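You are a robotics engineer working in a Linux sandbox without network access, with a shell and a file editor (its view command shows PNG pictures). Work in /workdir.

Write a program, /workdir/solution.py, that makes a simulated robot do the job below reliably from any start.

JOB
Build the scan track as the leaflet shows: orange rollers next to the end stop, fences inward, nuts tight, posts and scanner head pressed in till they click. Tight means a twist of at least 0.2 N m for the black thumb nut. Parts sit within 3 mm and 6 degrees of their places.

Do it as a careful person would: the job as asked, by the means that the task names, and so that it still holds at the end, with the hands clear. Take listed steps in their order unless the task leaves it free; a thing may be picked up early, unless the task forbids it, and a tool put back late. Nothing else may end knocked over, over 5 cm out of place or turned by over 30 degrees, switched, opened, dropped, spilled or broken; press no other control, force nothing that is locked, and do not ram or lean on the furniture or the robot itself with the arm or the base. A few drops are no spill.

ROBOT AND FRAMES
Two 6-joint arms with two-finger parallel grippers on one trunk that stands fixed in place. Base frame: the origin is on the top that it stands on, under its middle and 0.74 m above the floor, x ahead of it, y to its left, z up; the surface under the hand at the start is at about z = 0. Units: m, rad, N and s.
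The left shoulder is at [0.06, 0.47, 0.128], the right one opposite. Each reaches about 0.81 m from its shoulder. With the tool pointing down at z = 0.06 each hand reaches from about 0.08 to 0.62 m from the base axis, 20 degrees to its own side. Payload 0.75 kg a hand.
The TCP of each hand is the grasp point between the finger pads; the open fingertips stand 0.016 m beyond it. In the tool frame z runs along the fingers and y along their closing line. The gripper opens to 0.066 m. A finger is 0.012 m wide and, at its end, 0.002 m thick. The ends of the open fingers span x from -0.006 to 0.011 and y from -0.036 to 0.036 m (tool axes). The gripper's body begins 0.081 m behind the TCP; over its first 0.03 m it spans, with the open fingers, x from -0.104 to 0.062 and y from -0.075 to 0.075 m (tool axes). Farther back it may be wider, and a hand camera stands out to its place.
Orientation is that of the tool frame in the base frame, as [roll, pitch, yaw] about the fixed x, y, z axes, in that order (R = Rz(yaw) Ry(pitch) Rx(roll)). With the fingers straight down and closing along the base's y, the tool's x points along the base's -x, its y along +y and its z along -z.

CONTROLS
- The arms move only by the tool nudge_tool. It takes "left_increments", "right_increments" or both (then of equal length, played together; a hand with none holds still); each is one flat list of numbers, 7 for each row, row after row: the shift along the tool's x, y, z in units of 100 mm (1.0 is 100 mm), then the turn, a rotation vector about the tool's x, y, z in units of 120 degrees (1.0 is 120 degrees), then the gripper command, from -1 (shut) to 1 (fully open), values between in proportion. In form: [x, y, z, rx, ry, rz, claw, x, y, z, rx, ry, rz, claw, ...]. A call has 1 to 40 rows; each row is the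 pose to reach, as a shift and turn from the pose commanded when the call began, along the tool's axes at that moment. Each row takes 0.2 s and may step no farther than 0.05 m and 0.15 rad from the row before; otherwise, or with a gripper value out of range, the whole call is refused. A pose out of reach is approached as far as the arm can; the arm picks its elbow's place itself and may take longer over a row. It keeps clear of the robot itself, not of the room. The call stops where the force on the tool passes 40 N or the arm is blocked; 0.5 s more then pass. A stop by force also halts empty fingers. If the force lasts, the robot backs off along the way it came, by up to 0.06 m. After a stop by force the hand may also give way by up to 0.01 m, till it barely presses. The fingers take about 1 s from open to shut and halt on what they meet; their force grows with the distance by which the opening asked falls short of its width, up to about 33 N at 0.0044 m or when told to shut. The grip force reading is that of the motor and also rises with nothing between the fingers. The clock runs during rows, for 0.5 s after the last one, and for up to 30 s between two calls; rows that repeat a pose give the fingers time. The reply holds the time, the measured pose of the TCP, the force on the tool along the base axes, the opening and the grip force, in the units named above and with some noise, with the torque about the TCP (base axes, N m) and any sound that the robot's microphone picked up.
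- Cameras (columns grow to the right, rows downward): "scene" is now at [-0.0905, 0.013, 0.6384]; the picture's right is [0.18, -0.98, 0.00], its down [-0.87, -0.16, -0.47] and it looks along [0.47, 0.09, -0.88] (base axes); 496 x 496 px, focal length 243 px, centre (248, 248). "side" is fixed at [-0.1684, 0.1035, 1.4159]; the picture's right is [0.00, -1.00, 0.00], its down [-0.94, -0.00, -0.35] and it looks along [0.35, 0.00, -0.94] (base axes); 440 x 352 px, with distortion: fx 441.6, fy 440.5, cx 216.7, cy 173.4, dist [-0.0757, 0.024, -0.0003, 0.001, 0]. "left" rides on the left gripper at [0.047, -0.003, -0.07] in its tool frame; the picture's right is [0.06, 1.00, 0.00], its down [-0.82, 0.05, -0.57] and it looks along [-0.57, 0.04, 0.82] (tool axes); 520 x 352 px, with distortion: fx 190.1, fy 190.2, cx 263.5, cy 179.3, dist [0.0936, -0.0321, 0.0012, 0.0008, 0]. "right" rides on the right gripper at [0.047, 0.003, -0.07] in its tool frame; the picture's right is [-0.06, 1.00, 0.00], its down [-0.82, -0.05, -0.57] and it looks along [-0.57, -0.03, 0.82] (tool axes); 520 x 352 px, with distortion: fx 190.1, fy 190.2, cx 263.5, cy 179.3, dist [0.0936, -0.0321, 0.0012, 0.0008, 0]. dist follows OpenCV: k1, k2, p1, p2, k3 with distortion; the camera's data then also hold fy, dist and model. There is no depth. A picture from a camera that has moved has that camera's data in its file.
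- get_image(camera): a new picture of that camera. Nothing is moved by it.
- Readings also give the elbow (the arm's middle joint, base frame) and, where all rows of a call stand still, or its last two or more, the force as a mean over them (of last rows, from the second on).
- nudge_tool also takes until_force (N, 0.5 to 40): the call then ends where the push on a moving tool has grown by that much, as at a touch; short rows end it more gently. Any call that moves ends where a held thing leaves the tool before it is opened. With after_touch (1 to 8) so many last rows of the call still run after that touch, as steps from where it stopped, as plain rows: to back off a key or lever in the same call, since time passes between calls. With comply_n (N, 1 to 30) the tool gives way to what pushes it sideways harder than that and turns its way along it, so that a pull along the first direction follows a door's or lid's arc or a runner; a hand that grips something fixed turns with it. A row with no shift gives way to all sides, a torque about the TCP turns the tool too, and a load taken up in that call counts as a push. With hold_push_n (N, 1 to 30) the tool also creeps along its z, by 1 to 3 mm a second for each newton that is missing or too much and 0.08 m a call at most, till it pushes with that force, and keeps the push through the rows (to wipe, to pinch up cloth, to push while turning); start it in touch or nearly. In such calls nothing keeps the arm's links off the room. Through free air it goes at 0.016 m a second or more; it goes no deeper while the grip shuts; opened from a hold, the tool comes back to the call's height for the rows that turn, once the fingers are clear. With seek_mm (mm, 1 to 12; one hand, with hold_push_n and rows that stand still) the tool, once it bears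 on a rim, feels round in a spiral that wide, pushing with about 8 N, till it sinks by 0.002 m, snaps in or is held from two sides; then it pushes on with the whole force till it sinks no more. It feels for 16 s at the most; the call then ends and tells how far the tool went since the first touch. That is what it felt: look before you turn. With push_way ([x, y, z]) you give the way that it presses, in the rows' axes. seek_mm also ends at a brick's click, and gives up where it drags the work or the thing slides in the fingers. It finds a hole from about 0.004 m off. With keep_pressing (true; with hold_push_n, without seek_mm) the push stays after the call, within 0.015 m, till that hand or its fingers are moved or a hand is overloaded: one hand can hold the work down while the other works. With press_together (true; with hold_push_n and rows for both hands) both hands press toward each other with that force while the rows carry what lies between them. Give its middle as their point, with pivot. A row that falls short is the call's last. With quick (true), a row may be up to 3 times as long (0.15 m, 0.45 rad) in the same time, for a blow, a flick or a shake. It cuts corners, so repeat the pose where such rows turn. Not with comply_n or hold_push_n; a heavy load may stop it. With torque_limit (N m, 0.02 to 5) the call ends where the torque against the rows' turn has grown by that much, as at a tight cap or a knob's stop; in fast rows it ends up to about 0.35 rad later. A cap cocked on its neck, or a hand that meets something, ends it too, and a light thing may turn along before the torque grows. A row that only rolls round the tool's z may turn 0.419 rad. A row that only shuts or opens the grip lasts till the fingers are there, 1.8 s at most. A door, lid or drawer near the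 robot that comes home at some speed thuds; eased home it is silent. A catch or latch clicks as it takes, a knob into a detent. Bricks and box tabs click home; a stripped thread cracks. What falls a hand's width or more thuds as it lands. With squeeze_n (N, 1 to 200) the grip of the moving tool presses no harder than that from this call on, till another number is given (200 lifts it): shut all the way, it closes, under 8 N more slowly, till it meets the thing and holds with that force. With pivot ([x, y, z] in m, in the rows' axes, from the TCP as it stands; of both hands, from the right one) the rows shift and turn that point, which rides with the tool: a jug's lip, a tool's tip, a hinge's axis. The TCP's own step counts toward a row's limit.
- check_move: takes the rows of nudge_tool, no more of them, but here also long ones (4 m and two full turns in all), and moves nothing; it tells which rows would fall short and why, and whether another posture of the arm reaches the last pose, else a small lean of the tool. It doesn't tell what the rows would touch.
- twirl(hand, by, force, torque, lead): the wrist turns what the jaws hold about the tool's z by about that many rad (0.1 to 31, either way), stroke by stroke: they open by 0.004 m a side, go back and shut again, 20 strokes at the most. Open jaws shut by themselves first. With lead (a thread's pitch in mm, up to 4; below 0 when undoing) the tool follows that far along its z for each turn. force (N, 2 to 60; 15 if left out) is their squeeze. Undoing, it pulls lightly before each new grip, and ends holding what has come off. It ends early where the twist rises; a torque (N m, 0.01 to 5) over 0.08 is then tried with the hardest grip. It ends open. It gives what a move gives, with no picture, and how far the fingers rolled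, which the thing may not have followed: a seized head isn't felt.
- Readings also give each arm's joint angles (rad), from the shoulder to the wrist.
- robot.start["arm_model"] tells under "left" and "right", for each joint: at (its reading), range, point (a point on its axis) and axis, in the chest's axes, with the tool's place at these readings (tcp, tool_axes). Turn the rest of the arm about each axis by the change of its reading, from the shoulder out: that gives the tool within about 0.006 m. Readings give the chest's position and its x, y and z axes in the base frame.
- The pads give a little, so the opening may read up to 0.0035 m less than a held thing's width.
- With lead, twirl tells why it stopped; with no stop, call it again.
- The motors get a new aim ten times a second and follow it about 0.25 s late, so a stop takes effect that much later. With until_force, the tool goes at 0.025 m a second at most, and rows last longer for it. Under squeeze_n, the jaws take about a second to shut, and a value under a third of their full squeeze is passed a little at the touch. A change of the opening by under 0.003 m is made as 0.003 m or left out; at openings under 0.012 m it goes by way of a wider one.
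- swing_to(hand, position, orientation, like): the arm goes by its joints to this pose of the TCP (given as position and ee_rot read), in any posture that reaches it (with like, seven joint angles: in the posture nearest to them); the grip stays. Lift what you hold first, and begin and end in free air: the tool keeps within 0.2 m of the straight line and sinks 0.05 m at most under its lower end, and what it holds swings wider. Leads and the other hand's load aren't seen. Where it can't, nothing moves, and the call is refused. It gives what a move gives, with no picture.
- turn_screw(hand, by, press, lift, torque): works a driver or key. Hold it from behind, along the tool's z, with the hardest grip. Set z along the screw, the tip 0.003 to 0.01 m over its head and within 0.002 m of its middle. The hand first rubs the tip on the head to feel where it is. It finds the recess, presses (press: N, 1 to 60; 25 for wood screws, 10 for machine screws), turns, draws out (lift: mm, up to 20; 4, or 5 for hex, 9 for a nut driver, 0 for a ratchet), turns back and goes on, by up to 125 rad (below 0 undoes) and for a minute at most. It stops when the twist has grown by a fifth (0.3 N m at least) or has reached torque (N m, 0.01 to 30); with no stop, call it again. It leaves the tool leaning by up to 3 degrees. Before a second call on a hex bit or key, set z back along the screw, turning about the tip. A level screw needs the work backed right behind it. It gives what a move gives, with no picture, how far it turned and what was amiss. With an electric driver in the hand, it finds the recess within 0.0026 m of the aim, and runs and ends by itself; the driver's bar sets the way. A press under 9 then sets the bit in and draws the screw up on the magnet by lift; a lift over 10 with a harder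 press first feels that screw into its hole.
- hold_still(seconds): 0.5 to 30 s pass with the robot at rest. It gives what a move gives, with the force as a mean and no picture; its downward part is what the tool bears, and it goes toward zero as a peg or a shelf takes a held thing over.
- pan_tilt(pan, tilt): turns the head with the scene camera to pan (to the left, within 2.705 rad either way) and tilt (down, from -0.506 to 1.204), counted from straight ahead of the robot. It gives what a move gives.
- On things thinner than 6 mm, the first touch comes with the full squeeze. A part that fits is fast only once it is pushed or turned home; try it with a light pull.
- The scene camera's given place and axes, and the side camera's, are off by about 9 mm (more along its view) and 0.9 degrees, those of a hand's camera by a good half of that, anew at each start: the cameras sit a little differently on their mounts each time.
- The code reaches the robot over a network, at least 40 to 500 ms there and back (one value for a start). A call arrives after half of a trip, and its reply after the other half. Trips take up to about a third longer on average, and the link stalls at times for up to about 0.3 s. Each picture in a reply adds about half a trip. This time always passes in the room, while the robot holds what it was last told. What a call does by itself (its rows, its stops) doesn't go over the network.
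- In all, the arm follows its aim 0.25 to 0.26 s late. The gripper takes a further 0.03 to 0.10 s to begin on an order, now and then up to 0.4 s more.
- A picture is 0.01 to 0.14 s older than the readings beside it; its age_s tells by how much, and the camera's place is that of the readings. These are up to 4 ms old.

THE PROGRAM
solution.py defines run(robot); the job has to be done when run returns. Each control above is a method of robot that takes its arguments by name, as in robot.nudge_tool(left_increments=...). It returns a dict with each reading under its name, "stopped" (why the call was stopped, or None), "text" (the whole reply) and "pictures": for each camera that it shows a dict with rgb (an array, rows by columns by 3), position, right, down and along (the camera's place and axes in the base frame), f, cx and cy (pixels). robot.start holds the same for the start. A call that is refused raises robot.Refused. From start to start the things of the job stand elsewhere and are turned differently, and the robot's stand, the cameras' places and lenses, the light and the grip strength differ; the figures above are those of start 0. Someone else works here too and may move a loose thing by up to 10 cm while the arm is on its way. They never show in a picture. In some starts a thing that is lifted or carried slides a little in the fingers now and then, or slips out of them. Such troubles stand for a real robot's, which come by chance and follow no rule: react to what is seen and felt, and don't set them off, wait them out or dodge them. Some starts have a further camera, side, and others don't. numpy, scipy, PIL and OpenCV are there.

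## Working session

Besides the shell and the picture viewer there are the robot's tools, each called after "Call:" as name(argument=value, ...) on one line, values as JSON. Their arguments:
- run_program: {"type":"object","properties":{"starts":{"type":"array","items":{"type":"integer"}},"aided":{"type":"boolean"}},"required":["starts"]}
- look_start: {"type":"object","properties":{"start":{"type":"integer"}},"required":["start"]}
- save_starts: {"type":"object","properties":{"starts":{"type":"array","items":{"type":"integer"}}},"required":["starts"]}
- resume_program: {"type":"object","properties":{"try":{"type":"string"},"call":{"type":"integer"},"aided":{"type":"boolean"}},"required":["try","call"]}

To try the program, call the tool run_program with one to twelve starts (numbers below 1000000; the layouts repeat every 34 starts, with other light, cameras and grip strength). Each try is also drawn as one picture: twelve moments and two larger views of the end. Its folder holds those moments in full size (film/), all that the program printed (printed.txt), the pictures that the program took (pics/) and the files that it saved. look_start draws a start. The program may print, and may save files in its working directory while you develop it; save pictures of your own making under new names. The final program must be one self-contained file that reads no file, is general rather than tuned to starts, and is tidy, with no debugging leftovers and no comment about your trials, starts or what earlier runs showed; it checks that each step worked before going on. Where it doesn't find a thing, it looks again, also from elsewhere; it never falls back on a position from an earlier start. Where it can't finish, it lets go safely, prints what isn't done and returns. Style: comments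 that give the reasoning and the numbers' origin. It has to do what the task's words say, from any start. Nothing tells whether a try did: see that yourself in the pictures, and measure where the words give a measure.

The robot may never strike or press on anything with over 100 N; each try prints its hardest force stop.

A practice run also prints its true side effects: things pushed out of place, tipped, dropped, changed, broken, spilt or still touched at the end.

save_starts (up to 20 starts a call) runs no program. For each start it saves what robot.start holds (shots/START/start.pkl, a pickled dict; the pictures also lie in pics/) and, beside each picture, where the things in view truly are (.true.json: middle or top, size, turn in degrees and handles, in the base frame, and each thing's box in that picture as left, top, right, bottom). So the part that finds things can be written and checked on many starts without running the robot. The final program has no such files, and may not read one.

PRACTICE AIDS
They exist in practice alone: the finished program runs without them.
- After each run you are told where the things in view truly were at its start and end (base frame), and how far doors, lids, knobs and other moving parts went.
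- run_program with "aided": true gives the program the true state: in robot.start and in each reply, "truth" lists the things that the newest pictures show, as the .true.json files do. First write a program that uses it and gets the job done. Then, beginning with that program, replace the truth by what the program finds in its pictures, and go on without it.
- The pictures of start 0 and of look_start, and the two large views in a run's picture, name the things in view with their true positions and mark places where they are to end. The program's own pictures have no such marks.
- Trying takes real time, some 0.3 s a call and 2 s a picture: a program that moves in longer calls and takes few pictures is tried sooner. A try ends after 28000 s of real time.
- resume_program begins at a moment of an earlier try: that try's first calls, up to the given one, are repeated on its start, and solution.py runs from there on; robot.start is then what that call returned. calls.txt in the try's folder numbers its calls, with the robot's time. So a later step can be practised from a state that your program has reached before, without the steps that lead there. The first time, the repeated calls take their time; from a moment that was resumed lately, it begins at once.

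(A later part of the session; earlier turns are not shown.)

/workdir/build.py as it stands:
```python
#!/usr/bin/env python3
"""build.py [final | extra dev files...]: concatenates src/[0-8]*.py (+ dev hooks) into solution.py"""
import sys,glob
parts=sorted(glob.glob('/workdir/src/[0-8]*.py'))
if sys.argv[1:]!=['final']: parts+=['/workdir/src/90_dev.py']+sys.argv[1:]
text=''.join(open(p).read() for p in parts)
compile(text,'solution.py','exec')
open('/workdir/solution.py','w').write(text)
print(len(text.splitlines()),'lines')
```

View /workdir/view/a.png

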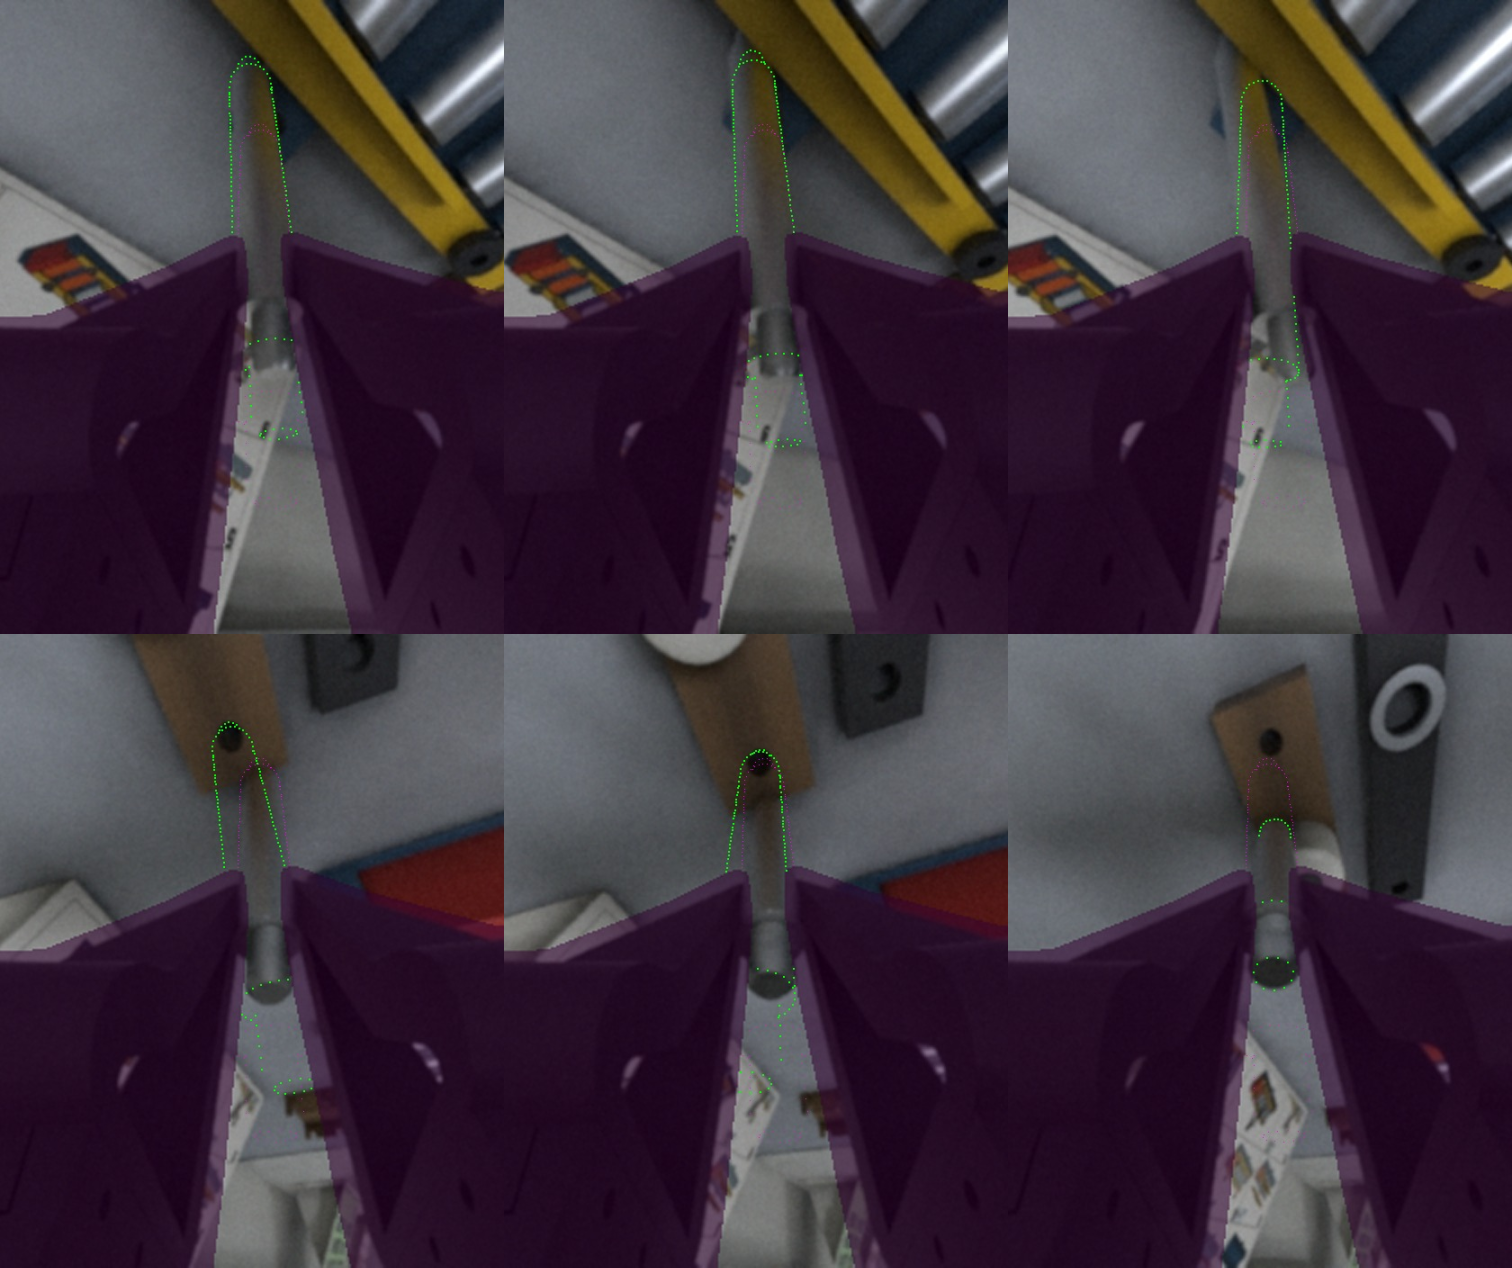

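```bash
cd /workdir && python3 build.py && wc -l src/*.py solution.py
```

```text
2040 lines
    99 src/00_geometry.py
   225 src/10_arm.py
   352 src/20_vision.py
   282 src/30_kit.py
   228 src/40_bench.py
   158 src/45_plan.py
   174 src/50_survey.py
   392 src/60_job.py
   130 src/90_dev.py
  2040 solution.py
  4080 total
```

```bash
cd /workdir && cat src/00_geometry.py src/10_arm.py
```

```text
"""Builds the scan track in the leaflet's order.

The arms' readings are some degrees off, while the parts have about a millimetre of play. So both
arms are first calibrated on pictures of the track frame. Each part is then found by its colour,
measured by fitting its edges in a close picture, measured again in the fingers, lowered into its
seat in small felt steps, and checked in one more picture.

Lengths are in mm and angles in rad; a pose is a 4x4 matrix, or a stack of them.
"""
import copy
import itertools
import re

import cv2
import numpy as np
from scipy.optimize import least_squares
from scipy.spatial import ConvexHull
from scipy.spatial.transform import Rotation

X, Y, Z = 0, 1, 2
DEG = np.pi / 180
UP = np.array([0.0, 0.0, 1.0])


class Trouble(Exception):
    """A step that did not work out."""


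# ---------------------------------------------------------------------------------- geometry

def turn(axis, angle):
    angle = np.asarray(angle, float)
    pose = np.tile(np.eye(4), angle.shape + (1, 1))
    i, j = (axis + 1) % 3, (axis + 2) % 3
    pose[..., i, i] = pose[..., j, j] = np.cos(angle)
    pose[..., j, i] = np.sin(angle)
    pose[..., i, j] = -np.sin(angle)
    return pose


def shift(x=0.0, y=0.0, z=0.0):
    x, y, z = np.broadcast_arrays(x, y, z)
    pose = np.tile(np.eye(4), x.shape + (1, 1))
    pose[..., :3, 3] = np.stack([x, y, z], -1)
    return pose


def invert(pose):
    return np.linalg.inv(pose)


def apply(pose, points):
    return points @ np.swapaxes(pose[..., :3, :3], -1, -2) + pose[..., None, :3, 3]


def from_step(step):
    """The pose of a step: a shift and a rotation vector, six numbers."""
    step = np.asarray(step, float)
    pose = shift(step[..., 0], step[..., 1], step[..., 2])
    pose[..., :3, :3] = Rotation.from_rotvec(step[..., 3:]).as_matrix()
    return pose


def step_between(start, end):
    """The step from one pose to another, along the axes of the first."""
    pose = invert(start) @ end
    return np.concatenate([pose[..., :3, 3], Rotation.from_matrix(pose[..., :3, :3]).as_rotvec()], -1)


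def norm(vectors):
    return np.linalg.norm(vectors, axis=-1)


def apart(first, second):
    return norm(first[..., :3, 3] - second[..., :3, 3])


def raised(pose, height):
    return shift(z=height) @ pose


def doubt(pose, side, height, yaw, tilt):
    """Covariance of a step from the pose, given deviations about the room's axes (mm, degrees)."""
    axes = np.kron(np.eye(2), pose[:3, :3].T)
    return axes @ np.diag(np.square([side, side, height, tilt * DEG, tilt * DEG, yaw * DEG])) @ axes.T


def lattice(*axes):
    return np.array(list(itertools.product(*axes)), float)


def spread(low, high, pitch):
    """Evenly spaced values from low to high, no more than about a pitch apart."""
    count = int(round((high - low) / pitch)) + 1
    return np.linspace(low, high, count) if count > 1 else np.array([(low + high) / 2])


# The tool with its fingers down, closing along y; the hand's camera is on the tool's +x side.
DOWN = turn(Y, np.pi)


# -------------------------------------------------------------------------------------- arms

# The chain of the arm model in the start readings: each joint's offset from the last, and its axis.
CHAIN = (((0, 0, 0), Z), ((0, 0, 0), Y), ((59.55, 0, 300), Y), ((0, 0, 300), Z), ((0, 0, 0), Y), ((0, 0, 0), Z))
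WRIST_TO_TCP = 199.7
UPPER_ARM, FOREARM = np.hypot(59.55, 300), 300.0
STRAIGHT_ELBOW = np.arctan2(59.55, 300)
# Inside the joints' ranges, and off the two singular postures (straight elbow, straight wrist).
LOWEST_JOINTS = np.array([-2.2, -1.2, STRAIGHT_ELBOW + 0.24, -1.7, 0.3, -2.9])
HIGHEST_JOINTS = np.array([2.2, 1.17, 2.75, 1.7, 2.14, 2.9])
OPEN = 66.0
STIFFNESS = np.array([43, 265, 227, 10, 90, 10])       # N m/rad: each joint's torque against its lag, as measured
# How far an arm differs from its model, as deviations: joint zeros, the foot's shift and tilt,
# and the camera's seat. They follow from the errors that the robot's description states.
ARM_DOUBT = np.array([3 * DEG] * 6 + [5.0] * 3 + [0.5 * DEG] * 2 + [5.0] * 3 + [0.4 * DEG] * 3)


def link_poses(foot, joints):
    """The pose after each joint, and last that of the tool."""
    poses = [foot]
    for index, (offset, axis) in enumerate(CHAIN):
        poses.append(poses[-1] @ shift(*offset) @ turn(axis, joints[..., index]))
    return poses[1:] + [poses[-1] @ shift(z=WRIST_TO_TCP)]


def solve_joints(foot, tool):
    """The joints for a tool pose, elbow up. Out of reach, the elbow comes out straight."""
    axes = np.tensordot(invert(foot)[:3], tool, (1, -2))       # the tool's axes and place, seen from the foot
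    wrist = axes[..., 3] - WRIST_TO_TCP * axes[..., 2]
    waist, out, up = np.arctan2(wrist[1], wrist[0]), np.hypot(wrist[0], wrist[1]), wrist[2]
    bend = np.arccos(np.clip((out ** 2 + up ** 2 - UPPER_ARM ** 2 - FOREARM ** 2) / (2 * UPPER_ARM * FOREARM), -1, 1))
    lean = np.arctan2(out, up) - np.arctan2(FOREARM * np.sin(bend), UPPER_ARM + FOREARM * np.cos(bend))
    # Undo the waist's turn and the forearm's slope; what is left is the wrist's.
    cos, sin = np.cos(waist)[..., None], np.sin(waist)[..., None]
    ahead, y = cos * axes[0] + sin * axes[1], cos * axes[1] - sin * axes[0]
    cos, sin = np.cos(lean + bend)[..., None], np.sin(lean + bend)[..., None]
    x, z = cos * ahead - sin * axes[2], sin * ahead + cos * axes[2]
    return np.stack([waist, lean - STRAIGHT_ELBOW, bend + STRAIGHT_ELBOW, np.arctan2(y[..., 2], x[..., 2]),
                     np.arccos(np.clip(z[..., 2], -1, 1)), np.arctan2(z[..., 1], -z[..., 0])], -1)


def camera_pose(data):
    left, _, right = np.linalg.svd(np.array([data["right"], data["down"], data["along"]]).T)
    pose = shift(*(1000 * np.array(data["position"])))
    pose[:3, :3] = left @ right
    return pose


class Arm:
    """One arm. "Joints" are always as the motors read them; "tool" and "camera" are true poses."""

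    def __init__(self, robot, hand):
        self.robot, self.hand = robot, hand
        self.side = 1 if hand == "left" else -1
        chest = np.array(robot.start["chest position"])
        self.foot = shift(*(1000 * (chest + robot.start["arm_model"][hand]["point"][1])))
        self.error = np.zeros(len(ARM_DOUBT))
        self.clicks = 0                     # how many were heard while this arm moved
        self.read(robot.start)
        self.mount = invert(self.read_pose) @ camera_pose(robot.start["pictures"][hand])
        self.aim = self.joints.copy()       # the commanded joints, from which rows are counted
        self.aim_known, self.stopped = False, None
        self.opening = OPEN                 # the commanded opening
        # How far the aim must lead each joint to move it backward or forward, against friction
        # and sag. These are first guesses from the stated sag; every fine move refines them.
        self.lead = np.array([[-0.3, -1.3, -1.1, -0.3, -0.2, -0.3], [0.3, -0.2, -0.1, 0.3, 0.2, 0.3]]) * DEG
        # Waist turned outward and hand high: clear of the work, the other arm and the head's view.
        self.parking = np.array([0.3 * self.side, -0.2, 1.75, 0.0, 1.6, 0.0])

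    def read(self, reply):
        self.reply = reply
        self.clicks += len(re.findall("heard:.*(snap|click)", reply.get("text", "")))
        self.read_pose = shift(*(1000 * np.array(reply[self.hand + "_position"])))
        self.read_pose[:3, :3] = Rotation.from_euler("xyz", reply[self.hand + "_ee_rot"]).as_matrix()
        self.joints = solve_joints(self.foot, self.read_pose)
        self.gap = 1000 * reply[self.hand + "_finger_gap"]
        self.force = np.array(reply.get(self.hand + "_mean force", reply[self.hand + "_contact_force"]))
        self.twist = -np.dot(reply[self.hand + "_torque"], self.read_pose[:3, Z])       # N m against a forward roll

    def true_foot(self, error):
        return self.foot @ from_step(np.r_[error[6:11], 0])

    def links(self, joints, error=None):
        error = self.error if error is None else error
        return link_poses(self.true_foot(error), joints + error[:6])

    def tool(self, joints=None):
        return self.links(self.joints if joints is None else joints)[-1]

    @property
    def pose(self):
        return self.tool()

    def camera(self, joints=None, error=None):
        error = self.error if error is None else error
        return self.links(self.joints if joints is None else joints, error)[-1] @ self.mount @ from_step(error[11:])

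    def solve(self, tool):
        """The joints that put the tool at a pose, and whether they are allowed."""
        true = solve_joints(self.true_foot(self.error), tool)
        joints = true - self.error[:6]
        allowed = ((joints >= LOWEST_JOINTS) & (joints <= HIGHEST_JOINTS)).all(-1)
        return joints, allowed & (true[..., 2] > STRAIGHT_ELBOW + 0.1)

    def solve_leaning(self, tool):
        """The joints for the TCP's place, with the tool leant toward the shoulder as far as need be."""
        way = tool[:3, 3] - self.foot[:3, 3]
        pivot = shift(*tool[:3, 3]) @ turn(Z, np.arctan2(way[1], way[0]))
        joints, allowed = self.solve(pivot @ turn(Y, -np.arange(60) * DEG) @ invert(pivot) @ tool)
        return joints[allowed.argmax()] if allowed.any() else None

    def jacobian(self):
        poses = self.links(self.joints)
        axes = np.array([pose[:3, axis] for pose, (_, axis) in zip(poses, CHAIN)])
        levers = poses[-1][:3, 3] - np.array([pose[:3, 3] for pose in poses[:-1]])
        return np.hstack([np.cross(axes, levers), axes]).T

    def play(self, aims, rest=1, pace=1.0, **options):
        """Command the joints through these aims and rest there for some rows; False if it was stopped."""
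        rows = []
        for start, end in zip([self.aim] + list(aims), aims):
            for count in itertools.count(1):
                joints = np.linspace(start, end, count + 1)
                tools = link_poses(self.foot, joints)[-1]
                steps = step_between(tools[:-1], tools[1:])
                # A row may step 50 mm and 0.15 rad.
                if norm(steps[:, :3]).max() < 47 * pace and norm(steps[:, 3:]).max() < 0.145 * pace:
                    break
            rows.extend(joints[1:])
        rows.extend([rows[-1]] * rest)
        for first in range(0, len(rows), 40):
            joints = np.array([self.aim] + rows[first:first + 40])
            tools = link_poses(self.foot, joints)[-1]
            steps = step_between(tools[0], tools[1:]) / np.repeat([100, 120 * DEG], 3)
            increments = np.c_[steps, np.full(len(steps), 2 * self.opening / OPEN - 1)]
            if not self.nudge(increments, joints[-1], **options):
                return False
        return True

    def nudge(self, rows, aim, **options):
        try:
            self.read(self.robot.nudge_tool(**{self.hand + "_increments": rows.ravel().tolist()}, **options))
        except self.robot.Refused as refusal:
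            raise Trouble(f"a move of the {self.hand} arm was refused: {refusal}") from None
        self.aim = aim
        self.stopped = self.reply["stopped"] or ("out of reach" if "out of reach" in self.reply["text"] else None)
        if self.stopped:
            self.aim, self.aim_known = self.joints.copy(), False     # the command now lies about where the tool is
        return not self.stopped

    def roll(self, wrist, step=0.41, **options):
        """Turn only the last joint, to this angle; False if it was stopped. Such a row may turn 0.419 rad."""
        angle = wrist - self.aim[5]
        rows = np.zeros((min(int(abs(angle) / step) + 2, 40), 7))
        rows[:, 5] = np.minimum(np.arange(1, len(rows) + 1) / (len(rows) - 1), 1) * angle / (120 * DEG)
        rows[:, 6] = 2 * self.opening / OPEN - 1
        return self.nudge(rows, np.r_[self.aim[:5], wrist], **options)

    def press(self, newtons):
        """Bear down harder by this much. Each joint winds up by its share, so that the force is upright."""
        return self.play([self.aim - newtons * self.jacobian()[Z] / 1000 / STIFFNESS], rest=2)

    def relax(self):
        self.play([self.joints + self.lead.mean(0)])

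    def fix_aim(self):
        """In free air, make the commanded pose known again: only swing_to takes an absolute one."""
        if not self.aim_known:
            aim = np.clip(self.joints + self.lead.mean(0), LOWEST_JOINTS, HIGHEST_JOINTS)
            tool = link_poses(self.foot, aim)[-1]
            like = np.insert(aim * [-self.side, 1, 1, -self.side, 1, -self.side], 2, 0)
            try:
                self.read(self.robot.swing_to(
                    hand=self.hand, position=(tool[:3, 3] / 1000).tolist(),
                    orientation=Rotation.from_matrix(tool[:3, :3]).as_euler("xyz").tolist(), like=like.tolist()))
            except self.robot.Refused:
                return
            self.aim, self.aim_known = aim, not self.reply["stopped"]

    def sweep(self, path, pace):
        """A coarse move through free air."""
        # Each corner is given twice, or the arm would cut it.
        if not self.play(np.repeat(path, 2, 0) + self.lead.mean(0), 0, pace):
            raise Trouble(f"the {self.hand} arm was stopped on its way: {self.stopped}")

    def glide(self, tool, learn=True, rest=1, **options):
        """A fine, straight move. The aim leads each joint by its friction; False if it was stopped."""
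        start = self.tool()
        way = step_between(start, tool)
        count = int(max(norm(way[:3]) / 12, norm(way[3:]) / 0.05)) + 1
        path, _ = self.solve(start @ from_step(np.linspace(0, 1, count + 1)[1:, None] * way))
        if np.abs(path[-1] - self.joints).max() > 1.0 or apart(self.tool(path[-1]), tool) > 3:
            raise Trouble(f"the {self.hand} arm cannot reach on in a straight line")
        travel = path[-1] - self.joints
        forward, each = (travel > 0).astype(int), np.arange(6)
        moving = np.abs(travel) > 0.06 * DEG      # less than this the motors do not resolve
        lead = np.where(moving, self.lead[forward, each], np.clip(self.aim - self.joints, *self.lead))
        if not self.play(list(path + lead), rest, **options):
            return False
        if learn:
            short = np.clip(np.where(moving, path[-1] - self.joints, 0), -DEG, DEG)
            self.lead[forward, each] += 0.7 * short
            self.lead[1 - forward, each] += 0.3 * short
            self.lead.sort(0)
        return True

    def settle(self, tool, points=np.zeros((1, 3)), within=0.8, tries=4):
        """Glide to a pose until some points that ride on the tool are over their places; gives the worst miss."""
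        for _ in range(tries):
            if not self.glide(tool):
                raise Trouble(f"the {self.hand} hand met something: {self.stopped}")
            miss = max(apply(self.tool(), points) - apply(tool, points), key=lambda each: norm(each[:2]))
            if norm(miss[:2]) < within and abs(miss[2]) < 2 * within:
                break
        return miss

    def set_fingers(self, opening):
        self.opening = float(np.clip(opening, 0, OPEN))
        return self.play([self.aim])

    def grips(self, width):
        """Whether the fingers are shut on something of this width. The pads give by up to 3.5 mm."""
        return self.opening == 0 and -4.5 < self.gap - width < 4
```

```bash
cd /workdir && cat src/20_vision.py
```

```text
# ------------------------------------------------------------------------------------ vision

# Hue (degrees), its tolerance, and the least and most saturation of each colour, in the plane of
# log(red / green) and log(blue / green) with the grey table as zero. Measured on the parts.
HUES = {"blue": (152, 25, 0.25, 2.0), "orange": (-52, 14, 0.75, 3.0), "red": (-5, 20, 0.5, 3.0),
        "yellow": (-81, 12, 0.7, 4.0), "wood": (-53, 22, 0.2, 0.75), "green": (-138, 30, 0.3, 3.0)}
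UNDECIDED = 0.3         # the score of what a picture does not show; a clear edge scores about 0.6, none 0.1


def ramp(values, low, high):
    return np.clip((values - low) / (high - low), 0, 1)


class Picture:
    """A picture with its camera's true pose, the table's grey in it, and a mask of what the robot hides."""

    def __init__(self, data, pose, grey=None):
        self.rgb = np.asarray(data["rgb"])[..., :3]
        self.size = np.array(self.rgb.shape[1::-1])
        self.pose, self.grey = pose, grey
        self.focus = np.array([data["f"], data.get("fy", data["f"])])
        self.centre = np.array([data["cx"], data["cy"]])
        self.lens = np.array(data.get("dist", np.zeros(5)), float)
        self.hidden = np.zeros(self.rgb.shape[:2], bool)
        # The square root evens out the grain, so that edges on dark parts count as well.
        self.smooth = cv2.GaussianBlur(np.sqrt(255 * self.rgb.astype(np.float32)), (0, 0), 0.7)
        self.maps = {}

    def pixels(self, local):
        """Where points given in the camera's frame show (OpenCV's lens model)."""
        depth = np.maximum(local[..., 2], 1.0)
        x, y = local[..., 0] / depth, local[..., 1] / depth
        square = np.minimum(x * x + y * y, 3.0)
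        k1, k2, p1, p2 = self.lens[:4]
        gain = 1 + k1 * square + k2 * square * square
        return np.stack([x * gain + 2 * p1 * x * y + p2 * (square + 2 * x * x),
                         y * gain + 2 * p2 * x * y + p1 * (square + 2 * y * y)], -1) * self.focus + self.centre

    def project(self, pose, points):
        return self.pixels(apply(invert(self.pose) @ pose, points))

    def on_level(self, pixels, height):
        """The points at a height that show at these pixels."""
        rays = np.c_[(pixels - self.centre) / self.focus, np.ones(len(pixels))] * 100
        for _ in range(8):
            rays[:, :2] += (pixels - self.pixels(rays)) / self.focus * 90
        rays = rays @ self.pose[:3, :3].T
        return self.pose[:3, 3] + rays * ((height - self.pose[2, 3]) / np.minimum(rays[:, 2], -1e-6))[:, None]

    def index(self, pixels):
        """Rows and columns of pixels, and which of them are in view."""
        whole = np.rint(np.clip(pixels, -9, 9999)).astype(np.int32)
        seen = ((whole > 2) & (whole < self.size - 3)).all(-1)
        whole[~seen] = 0
        return whole[..., 1], whole[..., 0], seen & ~self.hidden[whole[..., 1], whole[..., 0]]

    def hide(self, pose, solids, margin):
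        """Mask the convex hull of each set of points."""
        mask = np.zeros(self.hidden.shape, np.uint8)
        for points in solids:
            outline = np.clip(self.project(pose, points), -3000, 3000).astype(np.int32)
            cv2.fillConvexPoly(mask, cv2.convexHull(outline), 1)
        self.hidden |= cv2.dilate(mask, cv2.getStructuringElement(cv2.MORPH_ELLIPSE, (2 * margin + 1,) * 2)) > 0

    def table_grey(self):
        """The table's colour: it is the commonest bright, unsaturated one in front of the robot."""
        rows, columns, seen = self.index(self.project(np.eye(4), lattice(range(50, 550, 10), range(-400, 400, 10), [0])))
        if seen.sum() < 200:
            rows, columns, seen = *np.nonzero(~self.hidden), slice(None)
        colours = self.rgb[rows[seen], columns[seen]] + 4.0
        colours = colours[np.ptp(np.log(colours), axis=1) < 0.45]
        return np.median(colours[colours.sum(1) >= np.median(colours.sum(1))], 0)

    def colour(self, name):
        """How well each pixel has a colour, from 0 to 1."""
        if name not in self.maps:
            logs = np.log((cv2.GaussianBlur(self.rgb.astype(np.float32), (0, 0), 0.5) + 4) / self.grey)
            red, blue, light = logs[..., 0] - logs[..., 1], logs[..., 2] - logs[..., 1], logs.mean(2)
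            saturation = np.hypot(red, blue)
            plain = ramp(saturation, 0.3, 0.18)
            if name in HUES:
                hue, tolerance, least, most = HUES[name]
                off = np.abs((np.arctan2(blue, red) / DEG - hue + 180) % 360 - 180)
                match = (ramp(off, 1.4 * tolerance, 0.7 * tolerance) * ramp(saturation, 0.7 * least, 1.2 * least)
                         * ramp(saturation, 1.2 * most, 0.8 * most))
            else:
                # Light varies over the table, so brightness is taken against the neighbourhood's.
                around = cv2.medianBlur(np.clip(128 + 60 * light, 0, 255).astype(np.uint8), 41)
                light = light - np.maximum((around - 128.0) / 60, -0.35)
                rough = cv2.blur(norm(np.stack(np.gradient(cv2.GaussianBlur(light, (0, 0), 0.8)), -1)), (3, 3))
                match = plain * {"black": ramp(light, -0.45, -0.8), "white": ramp(light, -0.05, 0.2),
                                 "steel": ramp(rough, 0.015, 0.05) * ramp(light, -1.2, -0.8),
                                 "table": ramp(light, -0.5, -0.35) * ramp(rough, 0.06, 0.04)}[name]
            self.maps[name] = match.astype(np.float32)
        return self.maps[name]

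    def edge_map(self, reach):
        """For eight directions, how clearly an edge across that direction runs within some pixels."""
        if reach not in self.maps:
            across = cv2.Sobel(self.smooth, cv2.CV_32F, 1, 0) / 8
            down = cv2.Sobel(self.smooth, cv2.CV_32F, 0, 1) / 8
            xx, xy, yy = (across * across).sum(2), (across * down).sum(2), (down * down).sum(2)
            strength, direction = (xx + yy) / (xx + yy + 36), 0.5 * np.arctan2(2 * xy, xx - yy)
            disc = cv2.getStructuringElement(cv2.MORPH_ELLIPSE, (2 * reach - 1,) * 2)
            self.maps[reach] = np.array([
                cv2.GaussianBlur(cv2.dilate(strength * np.cos(direction - np.float32(k * np.pi / 8)) ** 8, disc),
                                 (0, 0), 0.7 * reach) for k in range(8)])
        return self.maps[reach]

    def edges_along(self, pixels, normals, reach):
        """Offsets and clarity of the four strongest edges on a short line through each pixel."""
        offsets = np.arange(-reach - 1, reach + 1.01, 0.5)
        profile = 0
        for beside in (-1, 0, 1):
            line = (pixels + beside * normals[:, ::-1] * [-1, 1])[:, None] + offsets[:, None] * normals[:, None]
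            profile += cv2.remap(self.smooth, line.astype(np.float32), None, cv2.INTER_LINEAR,
                                 borderMode=cv2.BORDER_REPLICATE) / 3
        rise = profile[:, 2:] - profile[:, :-2]
        slope = norm(rise)
        before, here, after = slope[:, :-2], slope[:, 1:-1], slope[:, 2:]
        peaks = np.where((here > before) & (here >= after) & (here > 2), here / (here + 8), 0)
        places = offsets[2:-2] + 0.25 * (before - after) / np.minimum(before - 2 * here + after, -1e-6)
        # Blur spreads light, not its root, so the steepest place lies a little to the dark side of the edge.
        places += (rise[:, 1:-1] ** 3 / (profile[:, 2:-2] + 20)).sum(2) / (here ** 2 + 1)
        best = np.argsort(-peaks, 1)[:, :4]
        return np.take_along_axis(places, best, 1), np.take_along_axis(peaks, best, 1)


class Shape:
    """A rigid thing: edges to look for, convex solids that hide edges, and rounded boxes to keep clear of."""

    def __init__(self):
        self.lines, self.rings, self.rods, self.solids, self.blocks = [], [], [], [], []

    def line(self, *corners):
        corners = np.array(corners, float)
        self.lines += list(zip(corners[:-1], corners[1:]))

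    def ring(self, centre, radius, axis=Z):
        self.rings.append((np.array(centre, float), radius, axis))

    def solid(self, corners):
        self.solids.append(np.unique(np.round(ConvexHull(corners).equations, 5), axis=0))

    def block(self, low, high, radius=0.0):
        low, high = np.minimum(low, high), np.maximum(low, high)
        self.blocks.append(((low + high) / 2, np.maximum((high - low) / 2 - radius, 0), radius))

    def box(self, low, high, radius=0.0):
        """Rounded edges show only in the outline, as rods do."""
        corners = lattice(*zip(np.add(low, radius), np.subtract(high, radius)))
        edges = [(a, b) for a, b in itertools.combinations(corners, 2) if (a != b).sum() == 1]
        if radius:
            self.rods += [(a, radius, norm(b - a), (b - a) / norm(b - a)) for a, b in edges]
            ways = np.delete(lattice(*[(-1, 0, 1)] * 3), 13, 0)
            corners = (corners[:, None] + radius * ways / norm(ways)[:, None]).reshape(-1, 3)
        else:
            self.lines += edges
        self.solid(corners)
        self.block(low, high, radius)

    def rod(self, start, radius, length, axis=Z, rims=(0, 1)):
        start, (along, u, v) = np.array(start, float), np.roll(np.eye(3), -axis, 0)
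        self.rods.append((start, radius, length, along))
        for end in rims:
            self.ring(start + end * length * along, radius, axis)
        rim = start + radius * 0.99 * np.array([np.cos(a) * u + np.sin(a) * v for a in np.arange(16) * np.pi / 8])
        self.solid(np.r_[rim, rim + length * along])
        self.block(start - radius * (u + v), start + radius * (u + v) + length * along, min(radius, length / 2))

    def edge_points(self, eye, pitch):
        """Points on the edges and on the rods' outlines as seen from the eye, with their directions."""
        lines, points, directions = list(self.lines), [], []
        for start, radius, length, along in self.rods:
            toward = eye - start - along * (along @ (eye - start))
            near = min(radius / max(norm(toward), 1e-6), 0.999)
            toward /= max(norm(toward), 1e-6)
            for side in (1, -1):
                foot = start + radius * (near * toward + side * np.sqrt(1 - near ** 2) * np.cross(along, toward))
                lines.append((foot, foot + length * along))
        for start, end in lines:
            count = max(1, int(norm(end - start) / pitch))
            points.append(np.linspace(start, end, count + 2)[1:-1])
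            directions.append(np.tile((end - start) / norm(end - start), (count, 1)))
        for centre, radius, axis in self.rings:
            _, u, v = np.roll(np.eye(3), -axis, 0)
            angles = np.linspace(0, 2 * np.pi, max(8, int(8 * radius / pitch)), endpoint=False)[:, None]
            points.append(centre + radius * (np.cos(angles) * u + np.sin(angles) * v))
            directions.append(np.cos(angles) * v - np.sin(angles) * u)
        return np.concatenate(points), np.concatenate(directions)

    def hides(self, eye, points):
        hidden = np.zeros(len(points), bool)
        for planes in self.solids:
            closing = (points - eye) @ planes[:, :3].T + 1e-9
            crossing = -(planes[:, :3] @ eye + planes[:, 3] + 0.2) / closing
            hidden |= np.where(closing < 0, crossing, 0).max(1) < np.minimum(np.where(closing > 0, crossing, 1).min(1), 1)
        return hidden


class Outline:
    """The edge points of a shape that a picture should show, given the other things that may hide them."""

    def __init__(self, picture, shape, pose, others=()):
        eye = (invert(pose) @ picture.pose)[:3, 3]
        pitch = max(1.2, 2.5 * norm(eye) / picture.focus[0])
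        points, directions = shape.edge_points(eye, pitch)
        local = apply(invert(picture.pose) @ pose, points)
        pixels = picture.pixels(local)
        tangents = picture.project(pose, points + 0.1 * directions) - pixels
        end_on = norm(tangents) * local[:, 2] < 0.03 * picture.focus[0]
        # Where perspective crowds the points to under 2 px apart, they are thinned out.
        spaced = np.diff(np.floor(np.cumsum(np.minimum(norm(tangents) * 5 * pitch, 1))), prepend=0) > 0
        keep = np.flatnonzero(picture.index(pixels)[2] & (local[:, 2] > 20) & ~end_on & spaced)
        keep = keep[~shape.hides(eye, points[keep])]
        for other, place in others:
            keep = keep[~other.hides((invert(place) @ picture.pose)[:3, 3], apply(invert(place) @ pose, points[keep]))]
        self.points, self.pixels = points[keep], pixels[keep]
        self.normals = tangents[keep, ::-1] * [-1, 1] / norm(tangents[keep])[:, None]
        # A long part's few end points tell as much about its place as all its long edges do. So each
        # point has a share in each of the shape's axes, by how squarely it lies across that axis.
        # Two points' worth is held back, for an axis that the picture shows nothing of.
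        across = (self.slopes(picture, pose) * local[keep, 2:] / picture.focus[0]) ** 2
        self.shares = across / (across.sum(0) + 2)

    def slopes(self, picture, pose):
        """How far each point moves across its edge (px) for a millimetre along each of the shape's axes."""
        moved = picture.project(pose, self.points + 0.01 * np.eye(3)[:, None]) - picture.project(pose, self.points)
        return (moved * self.normals).sum(2).T / 0.01


class Fit:
    """A fitted pose, the information that its edge points gave, and how clearly they bear out each of its axes."""

    def __init__(self, pose, support=np.zeros(3), information=np.zeros((6, 6)), points=0):
        self.pose, self.support, self.information, self.points = pose, support, information, points
        self.score = support[:Z].min()      # a height is known from what a thing rests on, and often hard to see


def fit_edges(picture, shape, pose, prior, covariance, others=()):
    """Pull a shape's edges onto the picture's by robust least squares, held by what was known before."""
    stiffness = np.linalg.inv(covariance)
    for reach, width in ((6, 2.5), (4, 1.4), (3, 0.9)):
        outline = Outline(picture, shape, pose, others)
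        if len(outline.points) < 10:
            return Fit(pose)
        places, clarity = picture.edges_along(outline.pixels, outline.normals, reach)
        each = np.arange(len(places))
        for _ in range(4):
            pixels = picture.project(pose, outline.points)
            misses = ((pixels - outline.pixels) * outline.normals).sum(1)[:, None] - places
            weights = clarity / (1 + (misses / width) ** 2) ** 2
            miss, weight = misses[each, weights.argmax(1)], weights.max(1)
            slopes = outline.slopes(picture, pose)
            slopes = np.c_[slopes, np.cross(outline.points, slopes)]
            # Neighbouring points share their errors, so each counts as good to only 1 px.
            information = slopes.T @ (slopes * weight[:, None])
            pull = slopes.T @ (weight * miss) + stiffness @ step_between(prior, pose)
            pose = pose @ from_step(-np.linalg.solve(information + stiffness, pull))
    return Fit(pose, UNDECIDED + (weight - UNDECIDED) @ outline.shares, information, len(places))


def scatter(covariance, count):
    return np.random.default_rng(count).multivariate_normal(np.zeros(6), covariance, count, method="eigh")


def colour_score(picture, kind, poses, without=None):
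    """How well poses put a thing's coloured points on their colours, and its surroundings off them."""
    total = 0
    for colour, weight, points in kind.patches:
        if colour != without:
            rows, columns, seen = picture.index(picture.project(poses, points))
            total += weight * np.where(seen, picture.colour(colour)[rows, columns], UNDECIDED).mean(-1)
    return total


def measure(picture, kind, prior, covariance, others=(), slides=()):
    """The best pose near a prior one: a random search that narrows down, then edge fits of its winners.

    If only some of its edges fit there, it is also tried shifted by each of the slides.
    """
    outline = Outline(picture, kind.shape, prior, others)
    if len(outline.points) < 10:
        return Fit(prior)
    some = np.searchsorted(np.cumsum(outline.shares.sum(1)), outline.shares.sum() * np.arange(0.5, 200) / 200)
    points = outline.points[some]
    directions = np.rint(np.arctan2(*outline.normals[some].T[::-1]) * 8 / np.pi).astype(int) % 8
    blur = norm(picture.project(prior @ from_step(scatter(covariance, 40)), points) - outline.pixels[some]).mean()
    steps = scatter(covariance, int(np.clip(300 * blur, 400, 8000)))
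    for reach, narrowing in ((4, 0.25), (4, 0.15), (2, 0.08), (1, 0))[(0 if blur > 6 else 2):]:
        poses = prior @ from_step(steps)
        rows, columns, seen = picture.index(picture.project(poses, points))
        score = np.where(seen, picture.edge_map(reach)[directions, rows, columns], 0.2).mean(1)
        score += 0.3 * colour_score(picture, kind, poses, without="steel")      # from near, steel only mirrors
        score -= 0.003 * (steps @ np.linalg.inv(covariance) * steps).sum(1)
        winners = steps[np.argsort(-score)[:30]]
        steps = np.repeat(winners, 25, 0) + narrowing * scatter(covariance, 750)
    starts = [prior] + list(prior @ from_step(winners[[0, 1, 10]]))

    def merit(fit):
        return fit.support.mean() + 0.3 * colour_score(picture, kind, fit.pose, without="steel")

    best = max((fit_edges(picture, kind.shape, pose, prior, covariance, others) for pose in starts), key=merit)
    if len(slides) and best.support.max() > 0.25 and best.support.min() < 0.4:
        slid = best.pose @ shift(*slides.T)
        other = max((fit_edges(picture, kind.shape, pose, pose, covariance, others) for pose in slid), key=merit)
        best = other if merit(other) > merit(best) + 0.08 else best
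    return best


def detect(picture, kind, count, allowed, others=()):
    """Up to count things of a kind that rest on the table where allowed(points) holds, best first."""
    colour, _, anchors = kind.patches[0]
    pixels = np.argwhere((picture.colour(colour) > 0.5) & ~picture.hidden)[:, ::-1].astype(float)
    random, guesses = np.random.default_rng(0), []
    for rest in kind.rests:
        # Each guess puts some point of that colour on some pixel of that colour.
        chosen = apply(rest, anchors)
        seeds = picture.on_level(pixels, chosen[:, 2].mean())
        seeds = seeds[allowed(seeds)]
        if len(seeds):
            draws = int(np.clip(40 * len(seeds), 2000, 30000))
            seeds, chosen = seeds[random.integers(len(seeds), size=draws)], chosen[random.integers(len(chosen), size=draws)]
            guesses.append(shift(seeds[:, 0], seeds[:, 1]) @ turn(Z, random.uniform(-1, 1, draws) * kind.most_turned)
                           @ shift(-chosen[:, 0], -chosen[:, 1]) @ rest)
    if not guesses:
        return []
    guesses = np.concatenate(guesses)
    scores = np.concatenate([colour_score(picture, kind, some) for some in np.array_split(guesses, 10)])
    found = []
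    for _ in range(count + 4):
        if scores.max() < 0.2:
            break
        pose = guesses[scores.argmax()]
        for side, yaw in ((8, 6), (4, 3), (2, 1)):
            near = pose @ from_step(scatter(doubt(pose, side, 0, yaw, 0), 400))
            pose = near[colour_score(picture, kind, near).argmax()]
        scores[kind.overlap(guesses[scores.argmax()], guesses) | kind.overlap(pose, guesses)] = 0
        # Colour alone does not tell a thing's two ends apart.
        ends = [pose, shift(*pose[:3, 3]) @ turn(Z, np.pi) @ shift(*-pose[:3, 3]) @ pose][:1 + kind.has_ends]
        fit = max((measure(picture, kind, end, doubt(end, 5, 2, 2, 0.7), others, kind.slides) for end in ends),
                  key=lambda each: each.support.mean())
        fit.score = fit.support.mean() * max(colour_score(picture, kind, fit.pose), 0)
        if fit.score > kind.least_found and allowed(fit.pose[None, :3, 3])[0]:
            found.append(fit)
    kept = []
    for fit in sorted(found, key=lambda f: -f.score):
        if not any(kind.overlap(fit.pose, other.pose) for other in kept):
            kept.append(fit)
    return kept[:count]
```

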